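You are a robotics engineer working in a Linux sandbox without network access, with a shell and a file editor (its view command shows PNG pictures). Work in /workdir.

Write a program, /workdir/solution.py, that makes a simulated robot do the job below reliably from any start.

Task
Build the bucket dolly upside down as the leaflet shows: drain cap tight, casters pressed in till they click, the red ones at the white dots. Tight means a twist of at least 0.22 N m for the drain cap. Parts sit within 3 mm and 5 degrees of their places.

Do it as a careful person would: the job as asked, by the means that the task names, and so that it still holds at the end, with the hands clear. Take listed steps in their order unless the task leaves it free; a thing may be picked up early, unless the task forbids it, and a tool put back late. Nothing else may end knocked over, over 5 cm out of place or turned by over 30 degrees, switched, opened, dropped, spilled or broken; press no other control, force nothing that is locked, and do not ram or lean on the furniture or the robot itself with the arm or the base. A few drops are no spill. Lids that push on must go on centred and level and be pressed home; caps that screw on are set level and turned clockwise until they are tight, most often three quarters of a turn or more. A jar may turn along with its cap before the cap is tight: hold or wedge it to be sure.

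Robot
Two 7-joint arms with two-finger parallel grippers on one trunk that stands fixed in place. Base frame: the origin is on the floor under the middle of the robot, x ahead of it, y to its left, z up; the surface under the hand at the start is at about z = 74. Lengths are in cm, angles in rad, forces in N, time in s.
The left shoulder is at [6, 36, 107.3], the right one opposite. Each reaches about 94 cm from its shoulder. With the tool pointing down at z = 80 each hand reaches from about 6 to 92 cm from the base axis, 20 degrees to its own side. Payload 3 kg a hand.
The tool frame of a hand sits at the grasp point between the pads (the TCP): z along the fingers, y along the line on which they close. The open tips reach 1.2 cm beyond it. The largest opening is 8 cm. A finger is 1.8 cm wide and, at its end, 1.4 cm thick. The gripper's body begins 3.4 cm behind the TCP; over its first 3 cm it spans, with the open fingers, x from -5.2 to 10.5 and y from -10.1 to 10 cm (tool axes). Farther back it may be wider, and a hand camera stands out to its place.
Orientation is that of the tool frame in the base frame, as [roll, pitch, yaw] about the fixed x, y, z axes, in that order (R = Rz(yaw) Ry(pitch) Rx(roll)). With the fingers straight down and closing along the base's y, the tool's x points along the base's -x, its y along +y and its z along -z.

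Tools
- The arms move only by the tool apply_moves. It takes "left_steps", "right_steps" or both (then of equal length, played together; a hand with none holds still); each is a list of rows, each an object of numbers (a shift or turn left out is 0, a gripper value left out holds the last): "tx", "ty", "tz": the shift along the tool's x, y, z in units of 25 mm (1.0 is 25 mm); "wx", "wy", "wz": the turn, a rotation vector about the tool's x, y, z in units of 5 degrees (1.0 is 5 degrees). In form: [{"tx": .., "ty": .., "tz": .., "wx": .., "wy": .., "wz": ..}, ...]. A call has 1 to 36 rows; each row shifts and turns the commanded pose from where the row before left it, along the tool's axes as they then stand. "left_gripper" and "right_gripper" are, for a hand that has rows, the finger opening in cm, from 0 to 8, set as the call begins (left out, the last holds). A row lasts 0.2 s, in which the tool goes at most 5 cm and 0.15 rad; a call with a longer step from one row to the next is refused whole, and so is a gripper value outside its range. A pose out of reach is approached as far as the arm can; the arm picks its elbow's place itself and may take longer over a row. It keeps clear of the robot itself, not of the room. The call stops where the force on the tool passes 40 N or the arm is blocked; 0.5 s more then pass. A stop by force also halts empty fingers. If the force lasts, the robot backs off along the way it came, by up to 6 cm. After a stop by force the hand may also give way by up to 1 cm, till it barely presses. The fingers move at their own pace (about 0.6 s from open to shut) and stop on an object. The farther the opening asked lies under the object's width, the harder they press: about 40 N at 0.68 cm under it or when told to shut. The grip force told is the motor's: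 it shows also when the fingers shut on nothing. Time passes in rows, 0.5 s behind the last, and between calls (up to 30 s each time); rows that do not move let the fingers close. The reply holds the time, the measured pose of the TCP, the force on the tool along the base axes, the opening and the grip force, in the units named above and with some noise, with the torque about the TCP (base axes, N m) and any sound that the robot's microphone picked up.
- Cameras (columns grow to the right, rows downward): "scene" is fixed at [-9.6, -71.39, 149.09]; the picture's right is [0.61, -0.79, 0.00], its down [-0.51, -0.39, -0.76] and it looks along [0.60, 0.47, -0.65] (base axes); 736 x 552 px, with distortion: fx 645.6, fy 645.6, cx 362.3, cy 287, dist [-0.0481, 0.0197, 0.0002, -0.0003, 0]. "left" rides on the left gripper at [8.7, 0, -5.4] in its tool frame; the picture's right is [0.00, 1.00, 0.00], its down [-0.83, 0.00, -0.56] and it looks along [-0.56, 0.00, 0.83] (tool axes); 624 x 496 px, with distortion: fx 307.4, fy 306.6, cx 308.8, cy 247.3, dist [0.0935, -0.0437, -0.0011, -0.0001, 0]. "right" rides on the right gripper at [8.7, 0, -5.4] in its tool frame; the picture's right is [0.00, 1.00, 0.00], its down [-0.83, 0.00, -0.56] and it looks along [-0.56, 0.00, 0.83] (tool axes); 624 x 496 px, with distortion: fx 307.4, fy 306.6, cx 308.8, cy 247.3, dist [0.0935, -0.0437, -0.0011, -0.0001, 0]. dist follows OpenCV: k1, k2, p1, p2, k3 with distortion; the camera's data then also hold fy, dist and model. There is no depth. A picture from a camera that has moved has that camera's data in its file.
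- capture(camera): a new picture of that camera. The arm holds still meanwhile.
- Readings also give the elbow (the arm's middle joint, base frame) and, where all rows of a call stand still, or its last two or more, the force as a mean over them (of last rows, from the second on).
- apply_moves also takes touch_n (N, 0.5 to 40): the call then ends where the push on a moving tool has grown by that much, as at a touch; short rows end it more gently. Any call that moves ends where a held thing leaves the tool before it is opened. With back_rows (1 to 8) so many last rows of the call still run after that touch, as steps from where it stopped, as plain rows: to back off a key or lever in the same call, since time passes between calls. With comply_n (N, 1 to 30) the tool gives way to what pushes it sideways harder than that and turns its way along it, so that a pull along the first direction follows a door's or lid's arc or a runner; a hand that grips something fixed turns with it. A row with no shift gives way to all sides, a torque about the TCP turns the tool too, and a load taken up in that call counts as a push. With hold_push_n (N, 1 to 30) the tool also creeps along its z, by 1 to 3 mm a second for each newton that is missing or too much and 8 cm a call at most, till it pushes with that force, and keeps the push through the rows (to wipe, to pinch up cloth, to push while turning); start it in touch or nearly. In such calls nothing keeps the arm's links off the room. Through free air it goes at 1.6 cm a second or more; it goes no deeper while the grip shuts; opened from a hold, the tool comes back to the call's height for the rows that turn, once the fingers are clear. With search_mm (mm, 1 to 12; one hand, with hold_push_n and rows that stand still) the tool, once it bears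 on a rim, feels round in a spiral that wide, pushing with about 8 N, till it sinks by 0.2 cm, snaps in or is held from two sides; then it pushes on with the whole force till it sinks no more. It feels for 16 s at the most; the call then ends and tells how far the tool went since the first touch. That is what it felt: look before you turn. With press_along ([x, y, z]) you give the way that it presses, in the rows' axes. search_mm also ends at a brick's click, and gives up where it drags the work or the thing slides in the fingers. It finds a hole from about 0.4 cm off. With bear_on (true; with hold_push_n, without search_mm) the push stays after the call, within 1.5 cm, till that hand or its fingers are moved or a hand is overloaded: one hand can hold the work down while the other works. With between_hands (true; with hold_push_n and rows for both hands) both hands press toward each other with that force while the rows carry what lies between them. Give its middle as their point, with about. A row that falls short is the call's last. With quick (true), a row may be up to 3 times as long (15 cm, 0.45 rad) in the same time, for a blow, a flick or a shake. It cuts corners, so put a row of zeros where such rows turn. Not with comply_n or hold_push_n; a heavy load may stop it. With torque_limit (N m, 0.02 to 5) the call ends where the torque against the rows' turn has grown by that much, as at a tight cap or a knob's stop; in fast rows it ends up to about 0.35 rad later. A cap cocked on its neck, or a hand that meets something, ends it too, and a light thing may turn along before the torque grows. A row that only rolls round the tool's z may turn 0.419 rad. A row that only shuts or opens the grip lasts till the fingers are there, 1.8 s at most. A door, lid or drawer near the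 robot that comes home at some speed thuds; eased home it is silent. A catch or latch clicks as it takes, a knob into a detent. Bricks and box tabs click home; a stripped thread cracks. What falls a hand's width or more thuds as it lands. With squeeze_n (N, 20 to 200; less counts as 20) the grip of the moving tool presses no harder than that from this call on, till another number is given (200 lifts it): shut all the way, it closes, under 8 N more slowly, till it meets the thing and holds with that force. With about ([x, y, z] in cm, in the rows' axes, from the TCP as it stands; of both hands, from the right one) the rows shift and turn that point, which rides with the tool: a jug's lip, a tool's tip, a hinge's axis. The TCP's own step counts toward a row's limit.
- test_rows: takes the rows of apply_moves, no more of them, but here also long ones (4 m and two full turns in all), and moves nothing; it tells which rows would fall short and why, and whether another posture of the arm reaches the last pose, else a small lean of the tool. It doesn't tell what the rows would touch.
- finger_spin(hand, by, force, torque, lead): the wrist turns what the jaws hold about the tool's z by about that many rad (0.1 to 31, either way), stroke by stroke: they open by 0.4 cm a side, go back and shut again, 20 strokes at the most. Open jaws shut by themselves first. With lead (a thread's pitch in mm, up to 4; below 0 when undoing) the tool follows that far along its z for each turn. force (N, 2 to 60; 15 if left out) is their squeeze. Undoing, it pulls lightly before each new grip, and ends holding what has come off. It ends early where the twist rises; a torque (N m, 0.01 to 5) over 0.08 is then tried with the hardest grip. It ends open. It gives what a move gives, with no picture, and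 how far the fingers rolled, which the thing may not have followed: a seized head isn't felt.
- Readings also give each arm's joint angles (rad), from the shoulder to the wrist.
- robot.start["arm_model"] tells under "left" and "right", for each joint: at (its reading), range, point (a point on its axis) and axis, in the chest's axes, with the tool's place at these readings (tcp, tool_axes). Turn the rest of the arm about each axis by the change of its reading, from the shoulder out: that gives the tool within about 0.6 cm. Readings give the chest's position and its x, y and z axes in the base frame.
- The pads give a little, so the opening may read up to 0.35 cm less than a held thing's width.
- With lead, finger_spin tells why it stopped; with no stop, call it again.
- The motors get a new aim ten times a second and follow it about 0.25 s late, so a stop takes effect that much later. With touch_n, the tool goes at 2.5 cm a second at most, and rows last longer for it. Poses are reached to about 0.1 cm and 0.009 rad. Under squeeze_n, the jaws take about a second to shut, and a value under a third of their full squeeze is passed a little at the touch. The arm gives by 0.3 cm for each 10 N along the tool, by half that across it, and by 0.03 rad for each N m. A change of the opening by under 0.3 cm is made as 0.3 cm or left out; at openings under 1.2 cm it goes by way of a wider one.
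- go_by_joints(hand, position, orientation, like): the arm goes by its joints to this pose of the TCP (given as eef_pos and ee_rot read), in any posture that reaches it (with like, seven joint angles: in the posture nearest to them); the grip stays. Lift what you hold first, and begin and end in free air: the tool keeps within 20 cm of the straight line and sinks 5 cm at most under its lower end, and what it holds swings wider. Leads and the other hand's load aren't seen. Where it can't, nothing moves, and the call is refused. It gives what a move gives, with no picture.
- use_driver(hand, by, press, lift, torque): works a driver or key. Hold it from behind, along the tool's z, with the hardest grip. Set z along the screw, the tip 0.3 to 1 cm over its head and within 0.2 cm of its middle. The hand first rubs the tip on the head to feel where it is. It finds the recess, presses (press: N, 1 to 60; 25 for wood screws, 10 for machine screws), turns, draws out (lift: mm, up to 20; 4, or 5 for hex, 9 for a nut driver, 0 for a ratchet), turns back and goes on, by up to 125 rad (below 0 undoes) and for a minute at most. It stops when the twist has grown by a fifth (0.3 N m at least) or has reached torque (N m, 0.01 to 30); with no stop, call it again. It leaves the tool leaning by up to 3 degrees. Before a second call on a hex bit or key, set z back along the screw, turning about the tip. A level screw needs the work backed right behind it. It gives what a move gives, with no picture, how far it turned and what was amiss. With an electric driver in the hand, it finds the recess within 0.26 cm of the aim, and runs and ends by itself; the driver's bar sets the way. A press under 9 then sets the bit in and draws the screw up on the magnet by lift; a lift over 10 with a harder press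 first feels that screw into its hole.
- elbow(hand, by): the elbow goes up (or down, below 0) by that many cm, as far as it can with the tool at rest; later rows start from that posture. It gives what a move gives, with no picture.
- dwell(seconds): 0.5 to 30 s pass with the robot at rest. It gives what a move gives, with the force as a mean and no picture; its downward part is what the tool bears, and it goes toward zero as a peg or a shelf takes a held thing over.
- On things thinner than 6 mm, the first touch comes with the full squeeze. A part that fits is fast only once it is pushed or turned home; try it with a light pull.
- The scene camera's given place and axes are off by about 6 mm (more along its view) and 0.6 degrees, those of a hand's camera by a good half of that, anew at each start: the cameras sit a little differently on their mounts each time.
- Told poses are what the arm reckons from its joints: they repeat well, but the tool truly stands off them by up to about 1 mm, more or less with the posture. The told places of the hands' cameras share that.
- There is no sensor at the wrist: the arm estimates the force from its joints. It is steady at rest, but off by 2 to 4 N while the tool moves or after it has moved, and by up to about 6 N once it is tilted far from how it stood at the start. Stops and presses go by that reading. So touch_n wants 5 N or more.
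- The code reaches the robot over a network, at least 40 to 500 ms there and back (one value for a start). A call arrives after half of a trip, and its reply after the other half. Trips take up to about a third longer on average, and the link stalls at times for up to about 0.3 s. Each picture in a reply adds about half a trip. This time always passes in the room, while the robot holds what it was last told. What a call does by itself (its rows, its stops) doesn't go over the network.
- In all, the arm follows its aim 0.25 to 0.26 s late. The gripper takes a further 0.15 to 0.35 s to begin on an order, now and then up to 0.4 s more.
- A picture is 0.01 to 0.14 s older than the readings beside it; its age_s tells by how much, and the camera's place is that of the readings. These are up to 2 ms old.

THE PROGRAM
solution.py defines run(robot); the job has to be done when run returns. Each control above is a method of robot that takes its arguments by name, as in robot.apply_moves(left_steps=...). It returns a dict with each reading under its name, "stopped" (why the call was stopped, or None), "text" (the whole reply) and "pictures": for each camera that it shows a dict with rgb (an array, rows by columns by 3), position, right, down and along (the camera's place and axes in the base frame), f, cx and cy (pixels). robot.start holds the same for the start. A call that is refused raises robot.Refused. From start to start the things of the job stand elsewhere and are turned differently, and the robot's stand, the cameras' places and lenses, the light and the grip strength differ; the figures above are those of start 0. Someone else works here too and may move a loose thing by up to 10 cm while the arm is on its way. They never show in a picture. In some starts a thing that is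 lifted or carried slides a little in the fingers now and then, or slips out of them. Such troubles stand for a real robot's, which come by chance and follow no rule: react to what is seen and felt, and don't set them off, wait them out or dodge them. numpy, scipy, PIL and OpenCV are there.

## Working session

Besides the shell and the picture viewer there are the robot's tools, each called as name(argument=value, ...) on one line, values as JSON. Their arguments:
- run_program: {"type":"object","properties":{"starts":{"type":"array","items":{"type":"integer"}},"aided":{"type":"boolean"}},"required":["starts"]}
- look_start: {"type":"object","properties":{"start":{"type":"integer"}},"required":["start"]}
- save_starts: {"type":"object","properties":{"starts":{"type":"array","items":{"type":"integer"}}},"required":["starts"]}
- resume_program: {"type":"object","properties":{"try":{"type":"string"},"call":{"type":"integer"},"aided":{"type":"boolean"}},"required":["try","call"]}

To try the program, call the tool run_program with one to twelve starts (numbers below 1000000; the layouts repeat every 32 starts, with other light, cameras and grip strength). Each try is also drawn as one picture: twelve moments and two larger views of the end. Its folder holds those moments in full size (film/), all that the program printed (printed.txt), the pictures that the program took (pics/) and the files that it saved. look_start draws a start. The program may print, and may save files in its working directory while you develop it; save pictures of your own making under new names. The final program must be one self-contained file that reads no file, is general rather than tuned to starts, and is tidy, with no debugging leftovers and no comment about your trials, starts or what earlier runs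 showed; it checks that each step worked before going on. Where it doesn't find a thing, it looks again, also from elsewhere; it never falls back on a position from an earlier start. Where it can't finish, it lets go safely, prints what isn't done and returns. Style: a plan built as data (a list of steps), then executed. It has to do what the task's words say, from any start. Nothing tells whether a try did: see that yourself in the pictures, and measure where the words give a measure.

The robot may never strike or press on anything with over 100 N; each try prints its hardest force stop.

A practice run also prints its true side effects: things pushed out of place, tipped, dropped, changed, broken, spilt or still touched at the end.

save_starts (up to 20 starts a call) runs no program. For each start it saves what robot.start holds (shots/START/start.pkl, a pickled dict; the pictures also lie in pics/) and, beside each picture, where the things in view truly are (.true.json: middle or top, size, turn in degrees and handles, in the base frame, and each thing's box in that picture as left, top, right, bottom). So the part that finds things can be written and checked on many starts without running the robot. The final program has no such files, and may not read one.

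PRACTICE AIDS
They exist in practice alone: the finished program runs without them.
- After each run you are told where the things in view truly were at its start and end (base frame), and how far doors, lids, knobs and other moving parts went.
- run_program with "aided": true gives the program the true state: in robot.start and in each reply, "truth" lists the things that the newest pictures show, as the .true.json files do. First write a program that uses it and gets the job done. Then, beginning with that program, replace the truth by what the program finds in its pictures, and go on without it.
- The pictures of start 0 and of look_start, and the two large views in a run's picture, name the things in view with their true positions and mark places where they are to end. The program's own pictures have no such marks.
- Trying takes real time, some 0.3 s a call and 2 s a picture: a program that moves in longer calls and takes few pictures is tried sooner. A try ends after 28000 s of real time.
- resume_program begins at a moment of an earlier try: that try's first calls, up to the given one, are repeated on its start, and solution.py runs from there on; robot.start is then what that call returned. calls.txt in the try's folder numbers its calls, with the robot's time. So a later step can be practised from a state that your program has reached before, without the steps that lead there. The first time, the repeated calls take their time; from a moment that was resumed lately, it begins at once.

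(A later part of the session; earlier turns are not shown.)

```bash
cd /workdir && ls && wc -l src/* && cat build.sh
```

```text
__pycache__
build.sh
dev.py
geo.py
lib0.py
mkexp.sh
pics
runs
shots
solution.py
src
start0
tmp
   219 src/a_geometry.py
   110 src/b_models.py
   258 src/c_vision.py
   317 src/d_search.py
   144 src/e_robot.py
   286 src/f_planning.py
   294 src/g_cell.py
   453 src/h_skills.py
  2081 total
#!/bin/bash
# ./build.sh            final program
# ./build.sh dev [statefile|-] [stop task]   with trace
cd /workdir
cat src/*.py > solution.py
if [ "$1" = dev ]; then
python3 - "$2" "$3" >> solution.py <<'P'
import sys
f=sys.argv[1]
print('RESUME =',repr(open(f,'rb').read()) if f not in('','-') else None); print('STOP =',repr(sys.argv[2]))
P
cat tmp/trace.py >> solution.py
fi
python3 -m pyflakes solution.py 2>/dev/null | head; python3 -m py_compile solution.py
```

```bash
cd /workdir && cat src/h_skills.py
```

```text
# ------------------------------------------------------------------ taking and setting down

ENTRY = 3.4  # a thing comes in this far over its berth
SQUEEZES = {K_STRAINER: 25}
# A thing that comes down to this height over its seat has found its way in.
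ENTERED = {K_STRAINER: 0.9, K_SLEEVE: 1.1, K_CAP: 1.2, K_GASKET: 2.8, K_BUMPER: 2.42, K_RED: 1.0, K_GREY: 1.0}
EMPTY = 0.25  # fingers that shut further than this hold nothing
HOPS = np.vstack([0 * Z, 0.16 * around(6), 0.33 * around(7)])
# The spreads of a load that has slid: along the pads, across them and upward.
SUNK, SWUNG = (1e-3, 1e-3, 0.4, 1e-4, 1e-4, 1e-4), (0.2, 1e-3, 0.4, 1e-4, 0.25, 1e-4)


def marks(thing):
    """A few points of a thing, by which to judge a view of it."""
    return thing.points[::len(thing.points) // 24]


def way_out(tool):
    """The steepest direction along the pads' faces."""
    return unit(Z - tool[2, 1] * tool[:3, 1])


def feel(arm, goal, step, force=7, slack=0.3):
    """Creeps to a pose. A touch ends that if it comes within the slack of the pose, or twice at one place."""
    for _ in range(3):
        before = arm.tool
        if not arm.move(goal, step=step, touch_n=force) or arm.miss(before) < 0.3 or arm.miss(goal) < slack:
            return


def sighted(cell, move):
    """Looks at a thing from over its grasp; tells whether it lies as the move takes it to."""
    arm, thing = move.arm, move.thing
    views = cell.peer(arm, thing.T @ move.grasp, marks(thing), thing, move.wide, 1 + (thing.kind in CASTERS or thing.T[2, 2] < 0.99))
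    if thing.berth:
        cell.refit(cell.base, views)
    before = thing.T
    return cell.locate(thing, views) and displacement(thing.kind, before, thing.T) < 0.4


def take(cell, move):
    arm, thing = move.arm, move.thing
    tool = thing.T @ move.grasp
    depth = Relief([thing], cell.table).lift(tool, TIPS, 1.6, move.wide) + 0.5
    entry = shifted(tool, way_out(tool) * np.clip(depth, 1.5, 4.5))
    cell.travel(arm, entry, move.wide)
    arm.settle(entry, 0.1)
    feel(arm, tool, 0.3, 8)
    if arm.miss(tool) > 0.35:
        arm.failures.append((tool, 3))
        raise Mishap(f"the fingers met something on their way to a {thing.kind.name}")
    arm.settle(tool, 0.12)
    off = (inverse(arm.tool) @ tool)[:3, 3]
    arm.grip(0, SQUEEZES.get(thing.kind, 200))
    if not (-0.45 if move.exact else -0.4 * move.width) < arm.opening - move.width < 0.3:
        arm.failures.append((tool, 1.5))
        arm.grip(move.wide)
        raise Mishap(f"the grasp of a {thing.kind.name} failed")
    cell.things.remove(thing)
    arm.load, arm.inside = thing, shifted(inverse(move.grasp), off * (thing.kind not in RINGS, 0, 1))


def lift(arm):
    """Draws the load gently out of its place."""
    way = arm.held[:3, 2] if arm.held[2, 2] > 0.95 else Z
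    arm.load.berth = None
    stopped = arm.move(shifted(arm.tool, 3 * way), step=0.4, touch_n=20)
    if stopped:
        raise Mishap(f"a {arm.load.kind.name} did not come away: {stopped}")


def regard_load(arm, views):
    """Notes where a large load has plainly sunk or swung between the fingers; a small one finds its way by touch."""
    kind, across, up = arm.load.kind, arm.tool[:3, 1], way_out(arm.tool)
    for spread in () if kind in ROUND else (SUNK, SWUNG):
        T = refine(kind, arm.held, views, spread, axes=np.stack([np.cross(across, up), across, up], 1)).T
        gain = support(kind.model, T, views, blur=2) - support(kind.model, arm.held, views, blur=2)
        if gain > 0.15 and displacement(kind, T, arm.held) > 0.4:
            arm.inside = inverse(arm.tool) @ T


def aim(cell, move):
    """Looks at the berth and at the load from over the berth; gives the tool's pose with the load in place."""
    arm, berth = move.arm, move.berth
    wanted = move.goal @ inverse(move.grasp)
    if berth.host:
        views = cell.peer(arm, plumbed(berth.T @ wanted @ inverse(arm.inside)), berth.T[:3, 3] + 3 * Z + 1.7 * around(12))
        regard_load(arm, views)
        cell.refit(berth.host, views)
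    return berth.T @ wanted @ inverse(arm.inside)


def lower(arm, goal, entered):
    """Lowers the load till it is under a height; while it stands on a rim, it hops a little to each side."""
    for hop in HOPS:
        if hop.any():
            top = raised(arm.tool, 0.6)
            arm.move(top, shifted(goal, hop + (top - goal)[2, 3] * Z), step=0.3)
        feel(arm, shifted(goal, hop), 0.15, slack=entered - goal[2, 3])
        if arm.opening < EMPTY:
            raise Mishap(f"a {arm.load.kind.name} slipped out of the fingers")
        if arm.tool[2, 3] < entered:
            return True
    return False


def enter(cell, move):
    """Carries the load to its berth and lowers it till it stands there."""
    arm, kind, berth = move.arm, move.thing.kind, move.berth
    beyond, slack = (0.15, ENTERED[kind]) if berth.host else (0.6, 2.0)
    lift(arm)
    for _ in range(2):
        goal = aim(cell, move)
        cell.travel(arm, raised(goal, ENTRY))
        arm.settle(raised(goal, ENTRY))
        if lower(arm, raised(goal, -beyond), (berth.T @ move.goal if kind in RINGS else goal)[2, 3] + slack):
            return
        arm.move(raised(arm.tool, 2), step=0.5)
    arm.failures.append((goal, 3))
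    raise Mishap(f"a {kind.name} does not go into its place")


def ease(arm):
    """Takes the push off the tool."""
    for _ in range(4):
        if arm.force[2] < 4:
            break
        arm.move(raised(arm.tool, 0.04 * arm.force[2]), step=0.3)


def let_go(cell, arm, opening):
    thing, thing.T = arm.load, arm.held
    cell.things.append(thing)
    arm.load = None
    arm.grip(opening)
    arm.move(shifted(arm.tool, 3.5 * way_out(arm.tool)), step=0.8)


def set_down(cell, move):
    """Takes the load to a rest on the way."""
    enter(cell, move)
    ease(move.arm)
    let_go(cell, move.arm, move.wide)
    thing = move.thing
    thing.T = despun(thing.kind, move.berth.T, thing.T)
    cell.locate(thing, cell.peer(move.arm, move.berth.T @ move.goal, marks(thing), thing))


def make_safe(cell):
    """Empties the hands: a load goes onto the nearest free place, and one that is gone is noted as lost."""
    if any(arm.load for arm in cell.arms):
        cell.call("dwell", seconds=1.5)
    for arm in cell.arms:
        if arm.load and arm.opening < EMPTY:
            arm.load.T, arm.load.berth = arm.held, None
            cell.lost.append(arm.load)
            arm.load = None
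        elif arm.load and arm.load.berth:
            ease(arm)
            let_go(cell, arm, arm.opening + 1.3)
        elif arm.load:
            put_away(cell, arm)


def put_away(cell, arm):
    relief, opening = Relief(cell.things, cell.table), arm.opening
    reach = apply(pose(R=arm.tool[:3, :3]) @ arm.inside, arm.load.kind.model.points)
    drop = max(-reach[:, 2].min(), relief.lift(pose(R=arm.tool[:3, :3]), TIPS, 0.2, opening + 1.3) - cell.table + 0.2)
    tools = np.array([pose(spot + drop * Z, R @ arm.tool[:3, :3]) for spot in cell.free_spots(relief, np.zeros(3), 0) for R in spins(8)])
    widths = np.full(len(tools), opening)
    costs = stance_costs(arm, tools, widths, widths + 1.3, relief, 3.0) + 0.03 * np.linalg.norm((tools - arm.tool)[:, :3, 3], axis=1)
    goal = tools[costs.argmin()]
    try:
        cell.travel(arm, raised(goal, ENTRY))
    except Mishap:
        goal = raised(arm.tool, goal[2, 3] - arm.tool[2, 3])
    feel(arm, raised(goal, -1), 0.2)
    let_go(cell, arm, opening + 1.3)


# ------------------------------------------------------------------ mounting

def seated(cell, arm, thing, seat):
    """Looks whether a thing that was let go lies level in its seat, and notes it there."""
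    kind = thing.kind
    thing.berth = Berth(inverse(cell.base.T) @ pose(seat.T[:3, 3], aligning(thing.T[:3, 2], Z) @ thing.T[:3, :3]), cell.base)
    thing.T = thing.berth.T
    views = cell.peer(arm, plumbed(raised(arm.tool, -3)), marks(thing), thing)
    cell.refit(cell.base, views)
    others = screens(cell.others(thing), thing.middle)
    found = rated(kind, fit(kind.model, thing.T, views, (0.025, 0.025, 0.03, 1e-4, 1e-4, 0.1), (5, 3, 2), others), views, others)
    return found.rating > CONFIRMED and np.linalg.norm((found.T - thing.T)[:3, 3]) < 0.2


def tamp(cell, arm, thing, opening):
    """Presses a thing into its seat with the fingertips; tells whether they came down far enough."""
    top = thing.points[:, 2].max() + 1.15
    tools = np.array([pose(np.r_[thing.T[:2, 3], top], R @ DOWN) for R in spins(24)])
    widths = np.full(len(tools), opening)
    costs = stance_costs(arm, raised(tools, 0.15), widths, widths, Relief(cell.others(thing), cell.table), 3.0)
    goal = tools[np.argmin(costs + 0.2 * np.linalg.norm(tools[:, :3, :3] - arm.tool[:3, :3], axis=(1, 2)))]
    cell.travel(arm, raised(goal, ENTRY + 0.5), opening)
    arm.settle(raised(goal, ENTRY + 0.5))
    feel(arm, raised(goal, -0.5), 0.15, 10, 0.7)
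    height = arm.tool[2, 3] - top
    arm.move(raised(arm.tool, ENTRY), step=0.8)
    return -0.35 < height < 0.2


def drop_in(cell, move, tamping):
    """Mounts a thing that only has to lie in or around its seat."""
    arm, thing = move.arm, move.thing
    enter(cell, move)
    arm.move(raised(arm.tool, 0.1))
    let_go(cell, arm, move.wide)
    if seated(cell, arm, thing, move.berth) or tamp(cell, arm, thing, tamping) or seated(cell, arm, thing, move.berth):
        return True
    thing.berth = None
    cell.lose(thing)
    return False


TIGHT = 0.22  # N m


def free_turn(arm, way):
    """How far the wrist can roll the tool about its z, this way round, in rad."""
    angles = np.arange(1, 60) * 0.1
    strains = arm.strain(np.array([arm.tool @ pose(R=R) for R in turn(way * angles[:, None] * Z)]))
    return 0.1 * np.argmax(np.r_[strains, np.inf] > arm.strain(arm.tool) + 1)


def run_down(arm):
    """One stroke clockwise; tells whether a rising torque ended it."""
    rows = [{"wz": 1.0}] * min(36, int(np.degrees(free_turn(arm, 1) - 0.5) / 5))
    return bool(arm.play(rows, hold_push_n=15, torque_limit=0.35))


def tighten(arm):
    """Turns on in small steps under a firm push; tells whether the twist came up to what is asked."""
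    arm.play([{}], hold_push_n=22)
    torques = []
    while len(torques) < (10 if max(torques, default=0) > TIGHT else 6) and max(torques, default=0) < TIGHT + 0.3:
        arm.play([{"wz": 0.4}, {}])
        torques.append(arm.torque)
    arm.play([{"wz": -0.2}])
    return max(torques) > TIGHT + 0.17


def regrip(arm, opening):
    """Takes the cap anew, with the wrist wound back."""
    ease(arm)
    here = arm.tool
    arm.grip(opening)
    back = min(free_turn(arm, -1), 3.7)
    arm.play([{"wz": -np.degrees(back) / 5 / 10}] * 10 + [{}] * 2)
    arm.settle(pose(here[:3, 3], here[:3, :3] @ turn(-back * Z)), 0.1)
    arm.grip(0)


def screw_on(cell, move):
    """Sets the cap on and turns it till it is tight; the push on it keeps the base from turning along."""
    arm, thing = move.arm, move.thing
    if not thing.berth:
        enter(cell, move)
    thing.berth = Berth(inverse(cell.base.T) @ arm.held, cell.base)
    tight = False
    for _ in range(12):
        if free_turn(arm, 1) < 2.0:
            regrip(arm, move.wide)
        tight = run_down(arm) and tighten(arm)
        if tight:
            break
    ease(arm)
    let_go(cell, arm, move.wide)
    return seated(cell, arm, thing, move.berth) and tight


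def press_in(cell, move):
    """Sets a caster in, turns it as the leaflet shows and presses it till it clicks."""
    arm, thing, seat, clicks = move.arm, move.thing, move.berth, cell.clicks
    if not thing.berth:
        enter(cell, move)
        thing.berth = Berth(inverse(cell.base.T) @ arm.held, cell.base)
        if not move.straight or angle_between(arm.held[:3, 0], seat.T[:3, 0]) > 0.2:
            ease(arm)
            let_go(cell, arm, move.wide)
            return False
    else:
        regard_load(arm, [arm.look()])
        foot = np.r_[seat.T[:2, 3], arm.held[2, 3] + 0.15]
        way = arm.sweep(arm.tool, pose(foot, seat.T[:3, :3]) @ inverse(arm.inside))
        arm.move(*(shifted(T, foot - (T @ arm.inside)[:3, 3]) for T in way), step=1.0, touch_n=15)
        feel(arm, seat.T @ inverse(arm.inside), 0.1)
    for step in (0.05,) * 9 + (0.25,):
        if cell.clicks > clicks or arm.move(raised(arm.tool, -5 * step), step=step):
            break
    ease(arm)
    let_go(cell, arm, move.wide)
    if cell.clicks == clicks:
        arm.failures.append((thing.T @ move.grasp, np.inf))
        raise Mishap(f"a {thing.kind.name} did not click")
    thing.berth = seat
    return True


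# ------------------------------------------------------------------ the job

@dataclass
class Step:
    task: str
    kind: Kind
    seat: np.ndarray  # in the base's frame
    mount: object  # given the cell and a move whose thing is in the hand, it tells whether that is home


TRAILING = turn(-np.pi / 2 * Z)  # the way the leaflet shows the casters turned
PLAN = [
    Step("strainer into the drain", K_STRAINER, pose(3.95 * Z), partial(drop_in, tamping=0)),
    Step("gasket over the drain", K_GASKET, pose(PLATE * Z), partial(drop_in, tamping=3.5)),
    Step("drain cap screwed tight", K_CAP, pose(4.25 * Z), screw_on),
    *(Step(f"bumper over socket {k + 1}", K_BUMPER, pose(SOCKETS[k] + PLATE * Z), partial(drop_in, tamping=3.8)) for k in range(5)),
    *(Step(f"sleeve into socket {k + 1}", K_SLEEVE, pose(SOCKETS[k] + 3.95 * Z), partial(drop_in, tamping=0)) for k in range(5)),
    *(Step(f"red caster into socket {k + 1}", K_RED, pose(SOCKETS[k] + 4.55 * Z, TRAILING), press_in) for k in BRAKED),
    *(Step(f"grey caster into socket {k + 1}", K_GREY, pose(SOCKETS[k] + 4.55 * Z, TRAILING), press_in)
      for k in range(5) if k not in BRAKED),
]
TRIES = 18  # moves and mishaps that one step may take


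def get_bearings(cell):
    """Finds the base, tunes the cameras on it and finds everything else."""
    views = cell.survey()
    cell.things, cell.base = [], cell.find_floor(K_BASE, views)
    if not cell.base:
        raise Mishap("the base is not to be seen")
    cell.things = [thing for thing in (cell.base, cell.find_leaflet(views)) if thing]
    for arm in cell.arms:
        for distance in (30, 22):
            views += cell.circle(cell.base.T[:3, 3] + PLATE * Z, distance, 3, cell.base, [arm], 9)
        own = [view for view in views if view.hand == arm.side]
        own = [view for view in own if view.shows(cell.base.points).mean() > 0.4]
        poses = [refine(K_BASE, cell.base.T, [view], (0.5, 0.5, 0.01, 1e-4, 1e-4, 0.02)).T for view in own]
        cell.base.T, arm.correction = calibrate(BASE, poses, own, arm.correction)
        if min(support(BASE, cell.base.T, [view]) for view in own) < CONFIRMED:
            raise Mishap("the base did not stay where it was")
        arm.offset = arm.offset @ finger_offset(own)
    cell.things = [thing for thing in (cell.base, cell.find_leaflet(views)) if thing]
    for kind in (K_CASTER_RACK, K_SLEEVE_RACK):
        cell.things += filter(None, [cell.find_floor(kind, views[:8])])
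    if len(cell.things) < 4:
        raise Mishap("a rack or the leaflet is not to be seen")
    for kind in STOCK:
        cell.take_stock(kind, views[:8] + views[8::3], False)
    cell.seek()
    cell.note_span()
    return True


def choose(cell, kind, seat):
    """The next move toward getting a thing of this kind into a seat."""
    things = [thing for thing in cell.loose if thing.kind is kind]
    for thing in things:
        if thing.berth and np.linalg.norm((thing.T - seat.T)[:2, 3]) < 1:
            move = Planner(cell, thing).direct(seat, straight=kind not in RINGS)
            if move.cost == np.inf:
                raise Mishap(f"there is no way to take the {kind.name} in its seat")
            return move
    planners = [Planner(cell, thing) for thing in things]
    move = min((planner.direct(seat) for planner in planners), key=lambda move: move.cost)
    if move.cost > HANDLING * (1 + (kind in CASTERS)):
        move = min((planner.roundabout(seat) for planner in planners), key=lambda move: move.cost)
    if move.cost < np.inf:
        return move
    places = np.array([seat.T[:3, 3]] + [thing.middle for thing in things])
    for other in sorted(cell.loose, key=lambda other: np.linalg.norm(places - other.middle, axis=1).min()):
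        if np.linalg.norm(places - other.middle, axis=1).min() < 14:
            move = Planner(cell, other).roundabout(next_seat(cell, other.kind), 10)
            if move.cost < np.inf:
                return move
    raise Mishap(f"there is no way to take a {kind.name}")


def next_seat(cell, kind):
    done = sum(thing.home and thing.kind is kind for thing in cell.things)
    return Berth([step.seat for step in PLAN if step.kind is kind][done], cell.base)


def lay_out(cell):
    """Moves a thing that the mounted parts would shut in to a free place; tells whether there is none such."""
    if cell.lost:
        cell.seek()
    foreseen = [Thing(step.kind, cell.base.T @ step.seat) for step in PLAN]
    for thing in cell.loose:
        earlier = foreseen[:max(i for i, step in enumerate(PLAN) if step.kind is thing.kind)]
        now = Planner(cell, thing)
        later = Planner(cell, thing, [other for other in earlier if other.kind is not thing.kind or thing.kind is K_GREY])
        if later.take.min() > now.take.min() + HANDLING:
            move = now.roundabout(next_seat(cell, thing.kind), 6)
            if move.cost < np.inf:
                if sighted(cell, move):
                    take(cell, move)
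                    set_down(cell, move)
                return False
    return True


def carry_out(cell, step):
    """Makes one move toward the end of a step; tells whether that is reached."""
    if cell.lost or not any(thing.kind is step.kind for thing in cell.loose):
        cell.seek()
    if not any(thing.kind is step.kind for thing in cell.loose):
        raise Mishap(f"no {step.kind.name} is to be seen")
    seat = Berth(step.seat, cell.base)
    move = choose(cell, step.kind, seat)
    if not sighted(cell, move):
        return False
    take(cell, move)
    if move.berth is not seat:
        set_down(cell, move)
        return False
    move.thing.home = step.mount(cell, move)
    return move.thing.home


def persist(cell, tries, action, *arguments):
    """Repeats an action, with empty hands each time, till it tells of success; tells whether it did."""
    for _ in range(tries):
        try:
            make_safe(cell)
            if action(cell, *arguments):
                return True
        except Mishap as mishap:
            print(f"Mishap: {mishap}.")
    return False


def withdraw(cell):
    for arm in cell.arms:
        cell.park(arm)
    return True


def run(robot):
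    cell, undone = Cell(robot), list(PLAN)
    if persist(cell, 3, get_bearings):
        persist(cell, TRIES, lay_out)
        while undone and persist(cell, TRIES, carry_out, undone[0]):
            undone.pop(0)
    persist(cell, 3, withdraw)
    print("Not done: " + "; ".join(step.task for step in undone) if undone else "The dolly is built.")
```

```bash
cd /workdir && ./build.sh dev - && cat src/e_robot.py src/g_cell.py
```

```text
# ------------------------------------------------------------------ the arms

class Mishap(Exception):
    """Something did not go as planned."""


class Arm:
    """One arm with its gripper and camera."""

    def __init__(self, cell, side):
        self.cell, self.side = cell, side
        self.sign = 1 if side == "left" else -1
        self.shoulder = np.array([6, 36 * self.sign, 107.3])
        self.correction, self.offset = pose(), pose()  # how the camera and the fingers stand off their told places
        self.neutral = None
        self.failures = []  # tool poses at which something went wrong, with the cost of trying them again
        self.load, self.inside = None, None  # the thing in the hand, and its pose in the tool's frame

    def read(self, name):
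        return self.cell.readings[f"{self.side}_{name}"]

    @property
    def told(self):
        return pose(self.read("eef_pos"), Rotation.from_euler("xyz", self.read("ee_rot")).as_matrix())

    @property
    def tool(self):
        return self.told @ self.offset

    @property
    def wound(self):
        """Whether the upper arm has drifted round, toward the ends of its joints."""
        _, pitch, twist = self.read("joint angles")[:3]
        return abs(twist) > 1.5 and abs(pitch) > 0.45

    @property
    def opening(self):
        return float(self.read("gripper_width"))

    @property
    def force(self):
        return np.array(self.read("ft_force"), float)

    @property
    def torque(self):
        """What holds against a clockwise turn about the vertical."""
        return float(self.read("moment")[2])

    @property
    def held(self):
        """The pose of the load."""
        return self.tool @ self.inside

    def posture(self, T):
        """With the elbow up: the shoulder's distance from the wrist, the wrist's bend, the tool's roll
        and the room to the other arm's column."""
        along, reach = T[..., :3, 2], T[..., :3, 3] - self.shoulder
        forearm = unit(reach * (1, 1, 0))
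        for _ in range(4):
            out = unit(forearm - np.sum(forearm * along, -1, keepdims=True) * along)
            wrist = reach - 20.7 * along - 8.8 * out
            stretch = np.linalg.norm(wrist, axis=-1)
            corner = np.arccos(np.clip((stretch ** 2 + 39.27 ** 2 - 32.66 ** 2) / (2 * stretch * 39.27), -1, 1))
            slope = (np.arcsin(wrist[..., 2] / stretch) - corner - 0.211)[..., None]
            forearm = unit(wrist * (1, 1, 0)) * np.cos(slope) + np.sin(slope) * Z
        bend = np.arccos(np.sum(forearm * along, -1)) * np.sign(np.sum(out * unit(reach * (1, 1, 0)), -1) + 2 * out[..., 2] + 0.5)
        roll = self.sign * np.arctan2(-np.sum(out * T[..., :3, 1], -1), -np.sum(out * T[..., :3, 0], -1))
        column = self.shoulder * (0, -2, 0)
        room = np.min([np.linalg.norm((point - column)[..., :2], axis=-1) for point in (wrist, reach - 20.7 * along)], 0)
        return stretch, bend, np.where(roll > 2.356, roll - 2 * np.pi, roll), room

    def strain(self, tools):
        """A cost for each tool pose that grows toward the ends of the arm's reach."""
        stretch, bend, roll, room = self.posture(tools)
        slack = np.min([(71.7 - stretch) / 3, (stretch - 23.5) / 4, (bend - 0.25) / 0.3, (2.9 - bend) / 0.3,
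                        (roll + 3.5) / 0.4, (1.93 - roll) / 0.4, (room - 25) / 5], 0)
        return np.where(slack > 0, 3 * (1 - slack).clip(0) ** 3 + 0.002 * stretch + 0.01 * np.abs(roll), np.inf)

    def charges(self, tools):
        """A cost for each tool pose that is over or near one at which something went wrong."""
        costs = np.zeros(len(tools))
        for failed, charge in self.failures:
            costs[(np.linalg.norm((tools - failed)[:, :3, 3] * (1, 1, 0.4), axis=1) < 2.5)
                  & (np.linalg.norm((tools - failed)[:, :3, :3], axis=(1, 2)) < 0.5)] += charge
        return costs

    def sweep(self, start, goal, step=4.5):
        """Poses on a straight way from one to another, rolling the way round that the wrist allows."""
        leans = [turn_vector(aligning(-Z, T[:3, 2])) for T in (start, goal)]
        yaws = [turn_vector(turn(-lean) @ T[:3, :3] @ DOWN)[2] for lean, T in zip(leans, (start, goal))]
        rolled = self.sign * (self.posture(goal)[2] - self.posture(start)[2])
        spin = yaws[1] - yaws[0]
        spin -= 2 * np.pi * np.round((spin - rolled) / (2 * np.pi))
        shift = goal[:3, 3] - start[:3, 3]
        count = int(max(1, np.ceil(np.linalg.norm(shift) / step), np.ceil((abs(spin) + np.linalg.norm(leans[1] - leans[0])) / 0.135)))
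        return [pose(start[:3, 3] + f * shift, turn(leans[0] + f * (leans[1] - leans[0])) @ turn((yaws[0] + f * spin) * Z) @ DOWN)
                for f in np.arange(1, count + 1) / count]

    def rows(self, path, step):
        """The rows that lead in straight lines through the poses of a path."""
        rows, here = [], self.told
        for goal in np.array(path) @ inverse(self.offset):
            shift, spin = goal[:3, 3] - here[:3, 3], turn_vector(here[:3, :3].T @ goal[:3, :3])
            count = int(max(1, np.ceil(np.linalg.norm(shift) / step), np.ceil(np.linalg.norm(spin) / min(0.14, 0.1 * step))))
            for i in range(count):
                local = (here[:3, :3] @ turn(spin * i / count)).T @ shift / count
                values = np.r_[local / 2.5, np.degrees(spin / count) / 5]
                rows.append(dict(zip(("tx", "ty", "tz", "wx", "wy", "wz"), map(float, values))))
            here = goal
        return rows

    def play(self, rows, opening=None, **options):
        """Plays rows; tells why they were stopped, if they were."""
        if opening is not None:
            options[f"{self.side}_gripper"] = float(np.clip(opening, 0, 8))
        for i in range(0, len(rows), 36):
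            if self.cell.call("apply_moves", **{f"{self.side}_steps": rows[i:i + 36]}, **options)["stopped"]:
                break
        return self.cell.readings["stopped"]

    def move(self, *path, step=4.5, **options):
        return self.play(self.rows(path, step), **options)

    def miss(self, goal):
        return float(np.linalg.norm(self.tool[:3, 3] - goal[:3, 3]))

    def settle(self, goal, within=0.06):
        """Creeps up on a pose close by."""
        for _ in range(4):
            off = (goal - self.tool)[:3, 3]
            if np.linalg.norm(off * (1, 1, 0.4)) < within:
                break
            self.move(shifted(goal, -0.35 * off), step=1.0)

    def grip(self, opening, squeeze=200):
        self.play([{}], opening, squeeze_n=squeeze)

    def look(self):
        picture = self.cell.call("capture", camera=self.side)["pictures"][self.side]
        view = View(picture, self.side, self.tool, self.opening, self.correction, self.cell.table, self.neutral)
        self.neutral = view.neutral
        return view


# ------------------------------------------------------------------ the work place

TABLE = 74.0
STOCK = {K_BUMPER: 5, K_GASKET: 1, K_CAP: 1, K_RED: 2, K_SLEEVE: 5, K_STRAINER: 1, K_GREY: 3}  # the plainest first
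SIGHT = pose(CAMERA, turn(-CAMERA_LEAN * Y) @ turn(np.pi / 2 * Z))  # the camera in the tool's frame
STATIONS = {"left": ((42, 45), (66, 42), (66, 12), (42, 15)), "right": ((42, -20), (66, -20), (66, -52), (42, -52))}
SURVEY_HEIGHT = 37
PARKED, ALOFT = np.array([56, 60, 110]), np.array([55, 32, 114])
PLAIN_JOINTS = [0, 0.25, 0, 1.75, 0, 1.15, 0]
FAR = 12  # a way across that is longer than this is gone well over the table
CONFIRMED = 0.36  # the least rating of a thing seen from close by


def despun(kind, T, before):
    """A pose of a round thing, turned about its axis to lie nearest to an earlier one."""
    return pose(T[:3, 3], aligning(before[:3, 2], T[:3, 2]) @ before[:3, :3]) if kind in ROUND else T


def displacement(kind, a, b):
    return float(np.linalg.norm(apply(a, kind.model.points) - apply(b, kind.model.points), axis=1).max())


def plumbed(tool):
    """A tool pose without its lean, if that is so much that the camera would see little of the table."""
    return tool if tool[2, 2] < -0.92 else pose(tool[:3, 3], aligning(tool[:3, 2], -Z) @ tool[:3, :3])


def surroundings(point, reach):
    return [(max(low, middle - reach), min(high, middle + reach)) for middle, (low, high) in zip(point, AREA)]


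class Cell:
    """The robot, what it knows of the table, and how it gets about and looks."""

    def __init__(self, robot):
        self.robot, self.readings, self.table = robot, robot.start, TABLE
        self.arms = [Arm(self, "left"), Arm(self, "right")]
        self.things, self.base = [], None
        self.lost = []  # things as they were last seen
        self.surveys = self.clicks = 0
        self.span = None  # the spans of x and y that the things show to be table

    def call(self, name, **arguments):
        try:
            self.readings = {**self.readings, **getattr(self.robot, name)(**arguments)}
        except self.robot.Refused as refusal:
            raise Mishap(f"{name} was refused: {refusal}")
        self.clicks += any(sound in self.readings["text"].partition("heard")[2] for sound in ("snap", "click"))
        return self.readings

    @property
    def loose(self):
        return [thing for thing in self.things if thing.kind in STOCK and not thing.home]

    def others(self, thing):
        return [other for other in self.things if other is not thing]

    def missing(self, kind):
        there = self.things + [arm.load for arm in self.arms if arm.load]
        return STOCK.get(kind, 1) - sum(thing.kind is kind for thing in there)

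    def note_span(self):
        middles = np.array([thing.middle for thing in self.things])
        front = min(thing.points[:, 0].min() for thing in self.things if thing.kind in FLOORS)
        self.span = (max(front + 1.5, 42), 85), (middles[:, 1].min(), middles[:, 1].max())

    def free_spots(self, relief, away, apart):
        """Well spread places on the bare table, the handiest first."""
        spots = lattice(self.span, 2.5, self.table).reshape(-1, 3)
        disc = np.vstack([around(24) * radius for radius in (0, 1.5, 3, 4)])
        bare = relief.lifts(np.array([pose(spot) for spot in spots]), disc)[:, 3] < 0.01
        kept = []
        for spot in sorted(spots[bare & (np.linalg.norm(spots - away, axis=1) > apart)], key=lambda s: abs(s[1]) + 0.3 * s[0]):
            if len(kept) < 10 and all(np.linalg.norm(spot - other) > 9 for other in kept):
                kept.append(spot)
        return kept

    # -------------------------------------------------------------- getting about

    def clearance(self, arm, tools, opening, floor=0.0):
        """How far these tool poses have to rise for the hand and its load to be well clear, and over a floor."""
        relief = Relief(self.things, self.table)
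        parts = [BODY, LINKS, TIPS] + ([apply(arm.inside, arm.load.kind.model.points)] if arm.load else [])
        lifts = np.max([relief.lifts(tools, points, opening)[:, 3] for points in parts], 0) + 1.2
        lowest = (tools[:, 2, :3] @ np.vstack([points[:, :3] for points in parts]).T).min(1) + tools[:, 2, 3]
        return np.maximum(lifts, self.table + floor - lowest)

    def travel(self, arm, goal, opening=None):
        """Goes up, across and down to a pose, no higher than is needed; the other arm makes way."""
        for other in self.arms:
            if other is not arm:
                self.park(other)
        self.go(arm, goal, opening)

    def park(self, arm):
        goal = pose(PARKED * (1, arm.sign, 1), DOWN)
        if arm.miss(goal) > 3:
            self.go(arm, goal)

    def unwind(self, arm):
        """Brings an arm back into its plain posture, high over its own side of the table."""
        aloft = ALOFT * (1, arm.sign, 1)
        arm.move(raised(arm.tool, max(0, self.table + 18 - arm.tool[2, 3])))
        inward = (aloft - arm.tool[:3, 3]) * (1, 1, 0)
        arm.move(shifted(arm.tool, unit(inward) * min(20, np.linalg.norm(inward)) + (aloft[2] - arm.tool[2, 3]) * Z))
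        self.call("go_by_joints", hand=arm.side, position=aloft.tolist(), orientation=[np.pi, 0, np.pi], like=PLAIN_JOINTS)

    def go(self, arm, goal, opening=None):
        for attempt in range(3):
            if attempt == 2 or arm.wound and (attempt or np.linalg.norm((goal - arm.tool)[:2, 3]) > FAR):
                self.unwind(arm)
            start = arm.tool
            way = np.array([start] + arm.sweep(start, goal, 2.0))
            far = np.linalg.norm((goal - start)[:2, 3]) > FAR
            level = (way[:, 2, 3] + self.clearance(arm, way, max(arm.opening, opening or 0), 7.0 * far)).max()
            first, last = (raised(T, max(0, level - T[2, 3])) for T in (start, goal))
            rise, descent = [first, first] if level > start[2, 3] else [], [last, goal] if level > goal[2, 3] else []
            stopped = arm.move(*rise, *arm.sweep(first, last), *descent, goal, opening=opening)
            if stopped:
                raise Mishap(f"the {arm.side} hand was stopped on its way: {stopped}")
            there = arm.miss(goal) < 0.8 and np.linalg.norm(arm.tool[:3, :3] - goal[:3, :3]) < 0.08
            if there and not (far and arm.wound and attempt == 0):
                return
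        arm.failures.append((goal, np.inf))
        raise Mishap(f"the {arm.side} hand does not reach {goal[:3, 3].round()}")

    # -------------------------------------------------------------- looking

    def outlooks(self, arm, tools, points, subject, opening):
        """Tool poses raised clear of everything, and how well the camera would show the points from each."""
        tools = raised(tools, self.clearance(arm, tools, opening).clip(0))
        cameras = tools @ SIGHT
        eyes = np.repeat(cameras[:, None, :3, 3], len(points), 1)
        p = (points - eyes) @ cameras[:, :3, :3]
        shown = (np.abs(p[..., 0]) < 0.9 * p[..., 2]) & (np.abs(p[..., 1]) < 0.7 * p[..., 2])
        in_hand = [(finger_model(opening, 0.3), pose())] + ([(arm.load.kind.model, arm.inside)] if arm.load else [])
        for model, T in in_hand:
            shown &= ~model.hides(apply(inverse(T) @ SIGHT, p.reshape(-1, 3)), apply(inverse(T), CAMERA)).reshape(shown.shape)
        for model, T in screens(self.others(subject), points.mean(0)):
            flat = apply(inverse(T), np.tile(points, (len(tools), 1)))
            shown &= ~model.hides(flat, apply(inverse(T), eyes.reshape(-1, 3))).reshape(shown.shape)
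        sights = eyes[:, 0] - points.mean(0)
        merits = (shown.mean(1) + 0.05) ** 2 * unit(sights)[:, 2].clip(0, 0.8) * 16 / np.linalg.norm(sights, axis=1).clip(16)
        merits *= unit(p.mean(1))[:, 2].clip(0, 0.95)
        return tools, merits / (1 + arm.strain(tools) + arm.charges(tools))

    def peer(self, arm, tool, points, subject=None, opening=None, count=1):
        """Views of some points from close over a tool pose, with the hand turned as it is there."""
        offsets = np.array([side + height * Z for side in np.vstack([0 * Z, 4 * around(8), 8 * around(8)]) for height in (6, 10)])
        tools, merits = self.outlooks(arm, np.array([shifted(tool, offset) for offset in offsets]), points, subject, opening or arm.opening)
        merits, views = merits * (1 - 0.012 * np.linalg.norm(offsets[:, :2], axis=1)), []
        for _ in range(count):
            chosen = tools[merits.argmax()]
            self.travel(arm, chosen, opening)
            views.append(arm.look())
            merits = merits * (0.1 + np.linalg.norm((tools - chosen)[:, :2, 3], axis=1).clip(0, 10))
        return views

    def circle(self, point, distance, count, subject=None, arms=None, size=2.0):
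        """Views of a place from several sides, with the arm that has the best of them."""
        turns = np.concatenate([spins(12) @ turn(lean * Y) @ DOWN for lean in (0.25, 0, -0.3)])
        tools = np.array([pose(point - R @ apply(SIGHT, distance * Z), R) for R in turns])
        points, choices = point + np.vstack([0 * Z, size * around(8)]), []
        for arm in arms or [arm for arm in self.arms if arm.load] or self.arms:
            raised_tools, merits = self.outlooks(arm, tools, points, subject, arm.opening if arm.load else 8)
            picks, worth = [], 0
            for _ in range(count):
                picks.append(raised_tools[merits.argmax()])
                worth += merits.max()
                merits = merits * np.linalg.norm(turns[:, :2, 1] - picks[-1][:2, 1], axis=1).clip(0, 1.5)
            choices.append((worth * (1.15 if arm.miss(pose(point)) < 35 else 1), arm, picks))
        _, arm, picks = max(choices, key=lambda choice: choice[0])
        picks.sort(key=lambda T: arm.posture(T)[2])
        if abs(arm.posture(picks[0])[2] - arm.posture(arm.tool)[2]) > abs(arm.posture(picks[-1])[2] - arm.posture(arm.tool)[2]):
            picks.reverse()
        return self.views_from(arm, picks)

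    def views_from(self, arm, tools):
        """A view from each tool pose, or from as near to it as the arm reaches."""
        views = []
        for tool in tools:
            tries = np.array([shifted(tool, back * unit((arm.shoulder - tool[:3, 3]) * (1, 1, 0))) for back in range(0, 16, 3)])
            for reached in tries[arm.strain(tries) < 2.5][:1]:
                self.travel(arm, reached, None if arm.load else 8)
                views.append(arm.look())
        return views

    def survey(self):
        """Views of the whole table, from other places each time."""
        shift, yaw = (((0, 0), 0), ((4, 7), 0.6), ((4, -7), -0.6))[self.surveys % 3]
        self.surveys += 1
        R = turn(yaw * Z) @ turn(0.25 * Y) @ DOWN
        return [view for arm in self.arms for view in self.views_from(arm, [
            pose(np.r_[np.add(station, shift), self.table + SURVEY_HEIGHT] - R @ CAMERA, R) for station in STATIONS[arm.side]])]

    # -------------------------------------------------------------- keeping track of things

    def find_floor(self, kind, views):
        """The base or a rack, wherever it is; None if these views do not show it."""
        known = [thing for thing in self.things if thing.kind is not kind and not thing.berth]
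        others, found = [thing.solid for thing in known], []
        for spot in colour_spots(kind, views, [self.table + kind.anchor[2]], [t for t in known if t.kind in FLOORS], 1 + 2 * (kind is not K_BASE)):
            T = search(kind, spot, views, [self.table], kind.usual, others).T
            if kind is K_BASE:
                poses = [min((T @ pose(R=R) for R in spins(5)), key=lambda T: greenness(apply(T, DOTS), views))]
            else:
                poses = [T @ pose(shift * X, R) for shift in (-5, 0, 5) for R in spins(2)]
            found += [rated(kind, fit(kind.model, raised(T, self.table - T[2, 3]), views, SEATED, (5, 3, 2), others), views, others) for T in poses]
        return max((thing for thing in found if thing.rating > DOUBTFUL), key=lambda thing: thing.rating, default=None)

    def find_leaflet(self, views):
        views = [view for view in views if abs(view.eye[1]) < 30]
        area = ((self.base.T[0, 3] + 22, self.base.T[0, 3] + 46), (-30, 30))
        poses = shape_spots(K_LEAFLET, views, K_LEAFLET.usual, lambda p: np.full(len(p), self.table), 5, area, 1.3)
        found = [rated(K_LEAFLET, fit(LEAFLET, T, views, SEATED, (8, 5, 3, 2)), views) for T in poses]
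        return max((thing for thing in found if thing.rating > DOUBTFUL), key=lambda thing: thing.rating, default=None)

    def refit(self, floor, views):
        """Follows the base or a rack, which may have been pushed along, with all that is set into it."""
        others = [thing.solid for thing in self.things if thing is not floor and thing.kind is not K_LEAFLET]
        others = [(model, T) for model, T in others if np.linalg.norm((T - floor.T)[:2, 3]) < 28]
        others += [(arm.load.kind.model, arm.held) for arm in self.arms if arm.load]
        T = raised(floor.T, self.table - floor.T[2, 3])
        found = rated(floor.kind, fit(floor.kind.model, T, views, SEATED, (10, 6, 4, 3, 2, 1.5), others), views, others)
        if found.rating < SURE:
            found = refine(floor.kind, T, views, (0.8, 0.8, 0.01, 1e-4, 1e-4, 0.1), others)
        if found.rating < CONFIRMED:
            found = self.find_floor(floor.kind, self.circle(floor.middle, 36, 4, floor, size=12))
        if not found:
            raise Mishap(f"the {floor.kind.name} is not to be seen")
        floor.T = found.T
        for thing in self.things:
            if thing.berth:
                thing.T = thing.berth.T

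    def locate(self, thing, views):
        """Follows a loose thing in close views; tells whether it is still about where it was."""
        kind, others = thing.kind, screens(self.others(thing), thing.middle)
        level = kind not in CASTERS and thing.T[2, 2] > 0.99
        spread = (0.4, 0.4, 0.1, 1e-4, 1e-4, 0.2) if level else (0.35, 0.35, 0.25, 0.08, 0.08, 0.12)
        found = refine(kind, thing.T, views, spread, others)
        if not thing.berth:
            found = rested(found, views, self.others(thing), self.table)
        if found.rating < CONFIRMED:
            self.lose(thing)
            return False
        thing.T, thing.rating = despun(kind, found.T, thing.T), found.rating
        return True

    def lose(self, thing):
        self.things = self.others(thing)
        self.lost.append(thing)

    def examine(self, thing):
        """A doubtful find as it turns out from close by, or None."""
        kind = thing.kind
        self.things.append(thing)
        try:
            views = self.circle(thing.middle, 20, 3, thing)
        finally:
            self.things.remove(thing)
        spot, others = apply(thing.T, kind.anchor), screens(self.things, thing.middle)
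        floors = np.unique(floor_heights(spot + np.vstack([0 * Z, 2.5 * around(6)]), self.things, self.table))
        fits = [refine(kind, thing.T, views, (0.4, 0.4, 0.4, 0.12, 0.12, 0.2), others), search(kind, spot, views, floors, kind.upset, others)]
        found = max((rested(found, views, self.things, self.table) for found in fits), key=lambda found: found.rating)
        return found if found.rating > CONFIRMED and not any(found.clashes(other) for other in self.things) else None

    def take_stock(self, kind, views, upset, area=AREA):
        """Adds the things of a kind that these views show and that are still missing."""
        if self.missing(kind):
            for thing in find_all(kind, views, self.things, self.table, self.missing(kind) + 2, upset, area):
                if self.missing(kind) and not any(thing.clashes(other) for other in self.things):
                    thing = thing if thing.rating > SURE else self.examine(thing)
                    self.things += [thing] if thing else []

    def seek(self):
        """Looks for missing things: around where they were last seen, then all over the table."""
        while self.lost:
            thing = self.lost.pop()
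            if self.missing(thing.kind):
                place = thing.middle * (1, 1, 0) + self.table * Z
                self.take_stock(thing.kind, self.circle(place, 32, 3, size=8), True, surroundings(place, 17))
        for _ in range(2):
            if any(self.missing(kind) for kind in STOCK):
                views = self.survey()
                for kind in STOCK:
                    self.take_stock(kind, views, False)
                    self.take_stock(kind, views, True)


def greenness(points, views):
    return np.mean(np.concatenate([sample(view.stuff("green"), view.pixels(points[view.shows(points)])) for view in views] + [[1]]))
```

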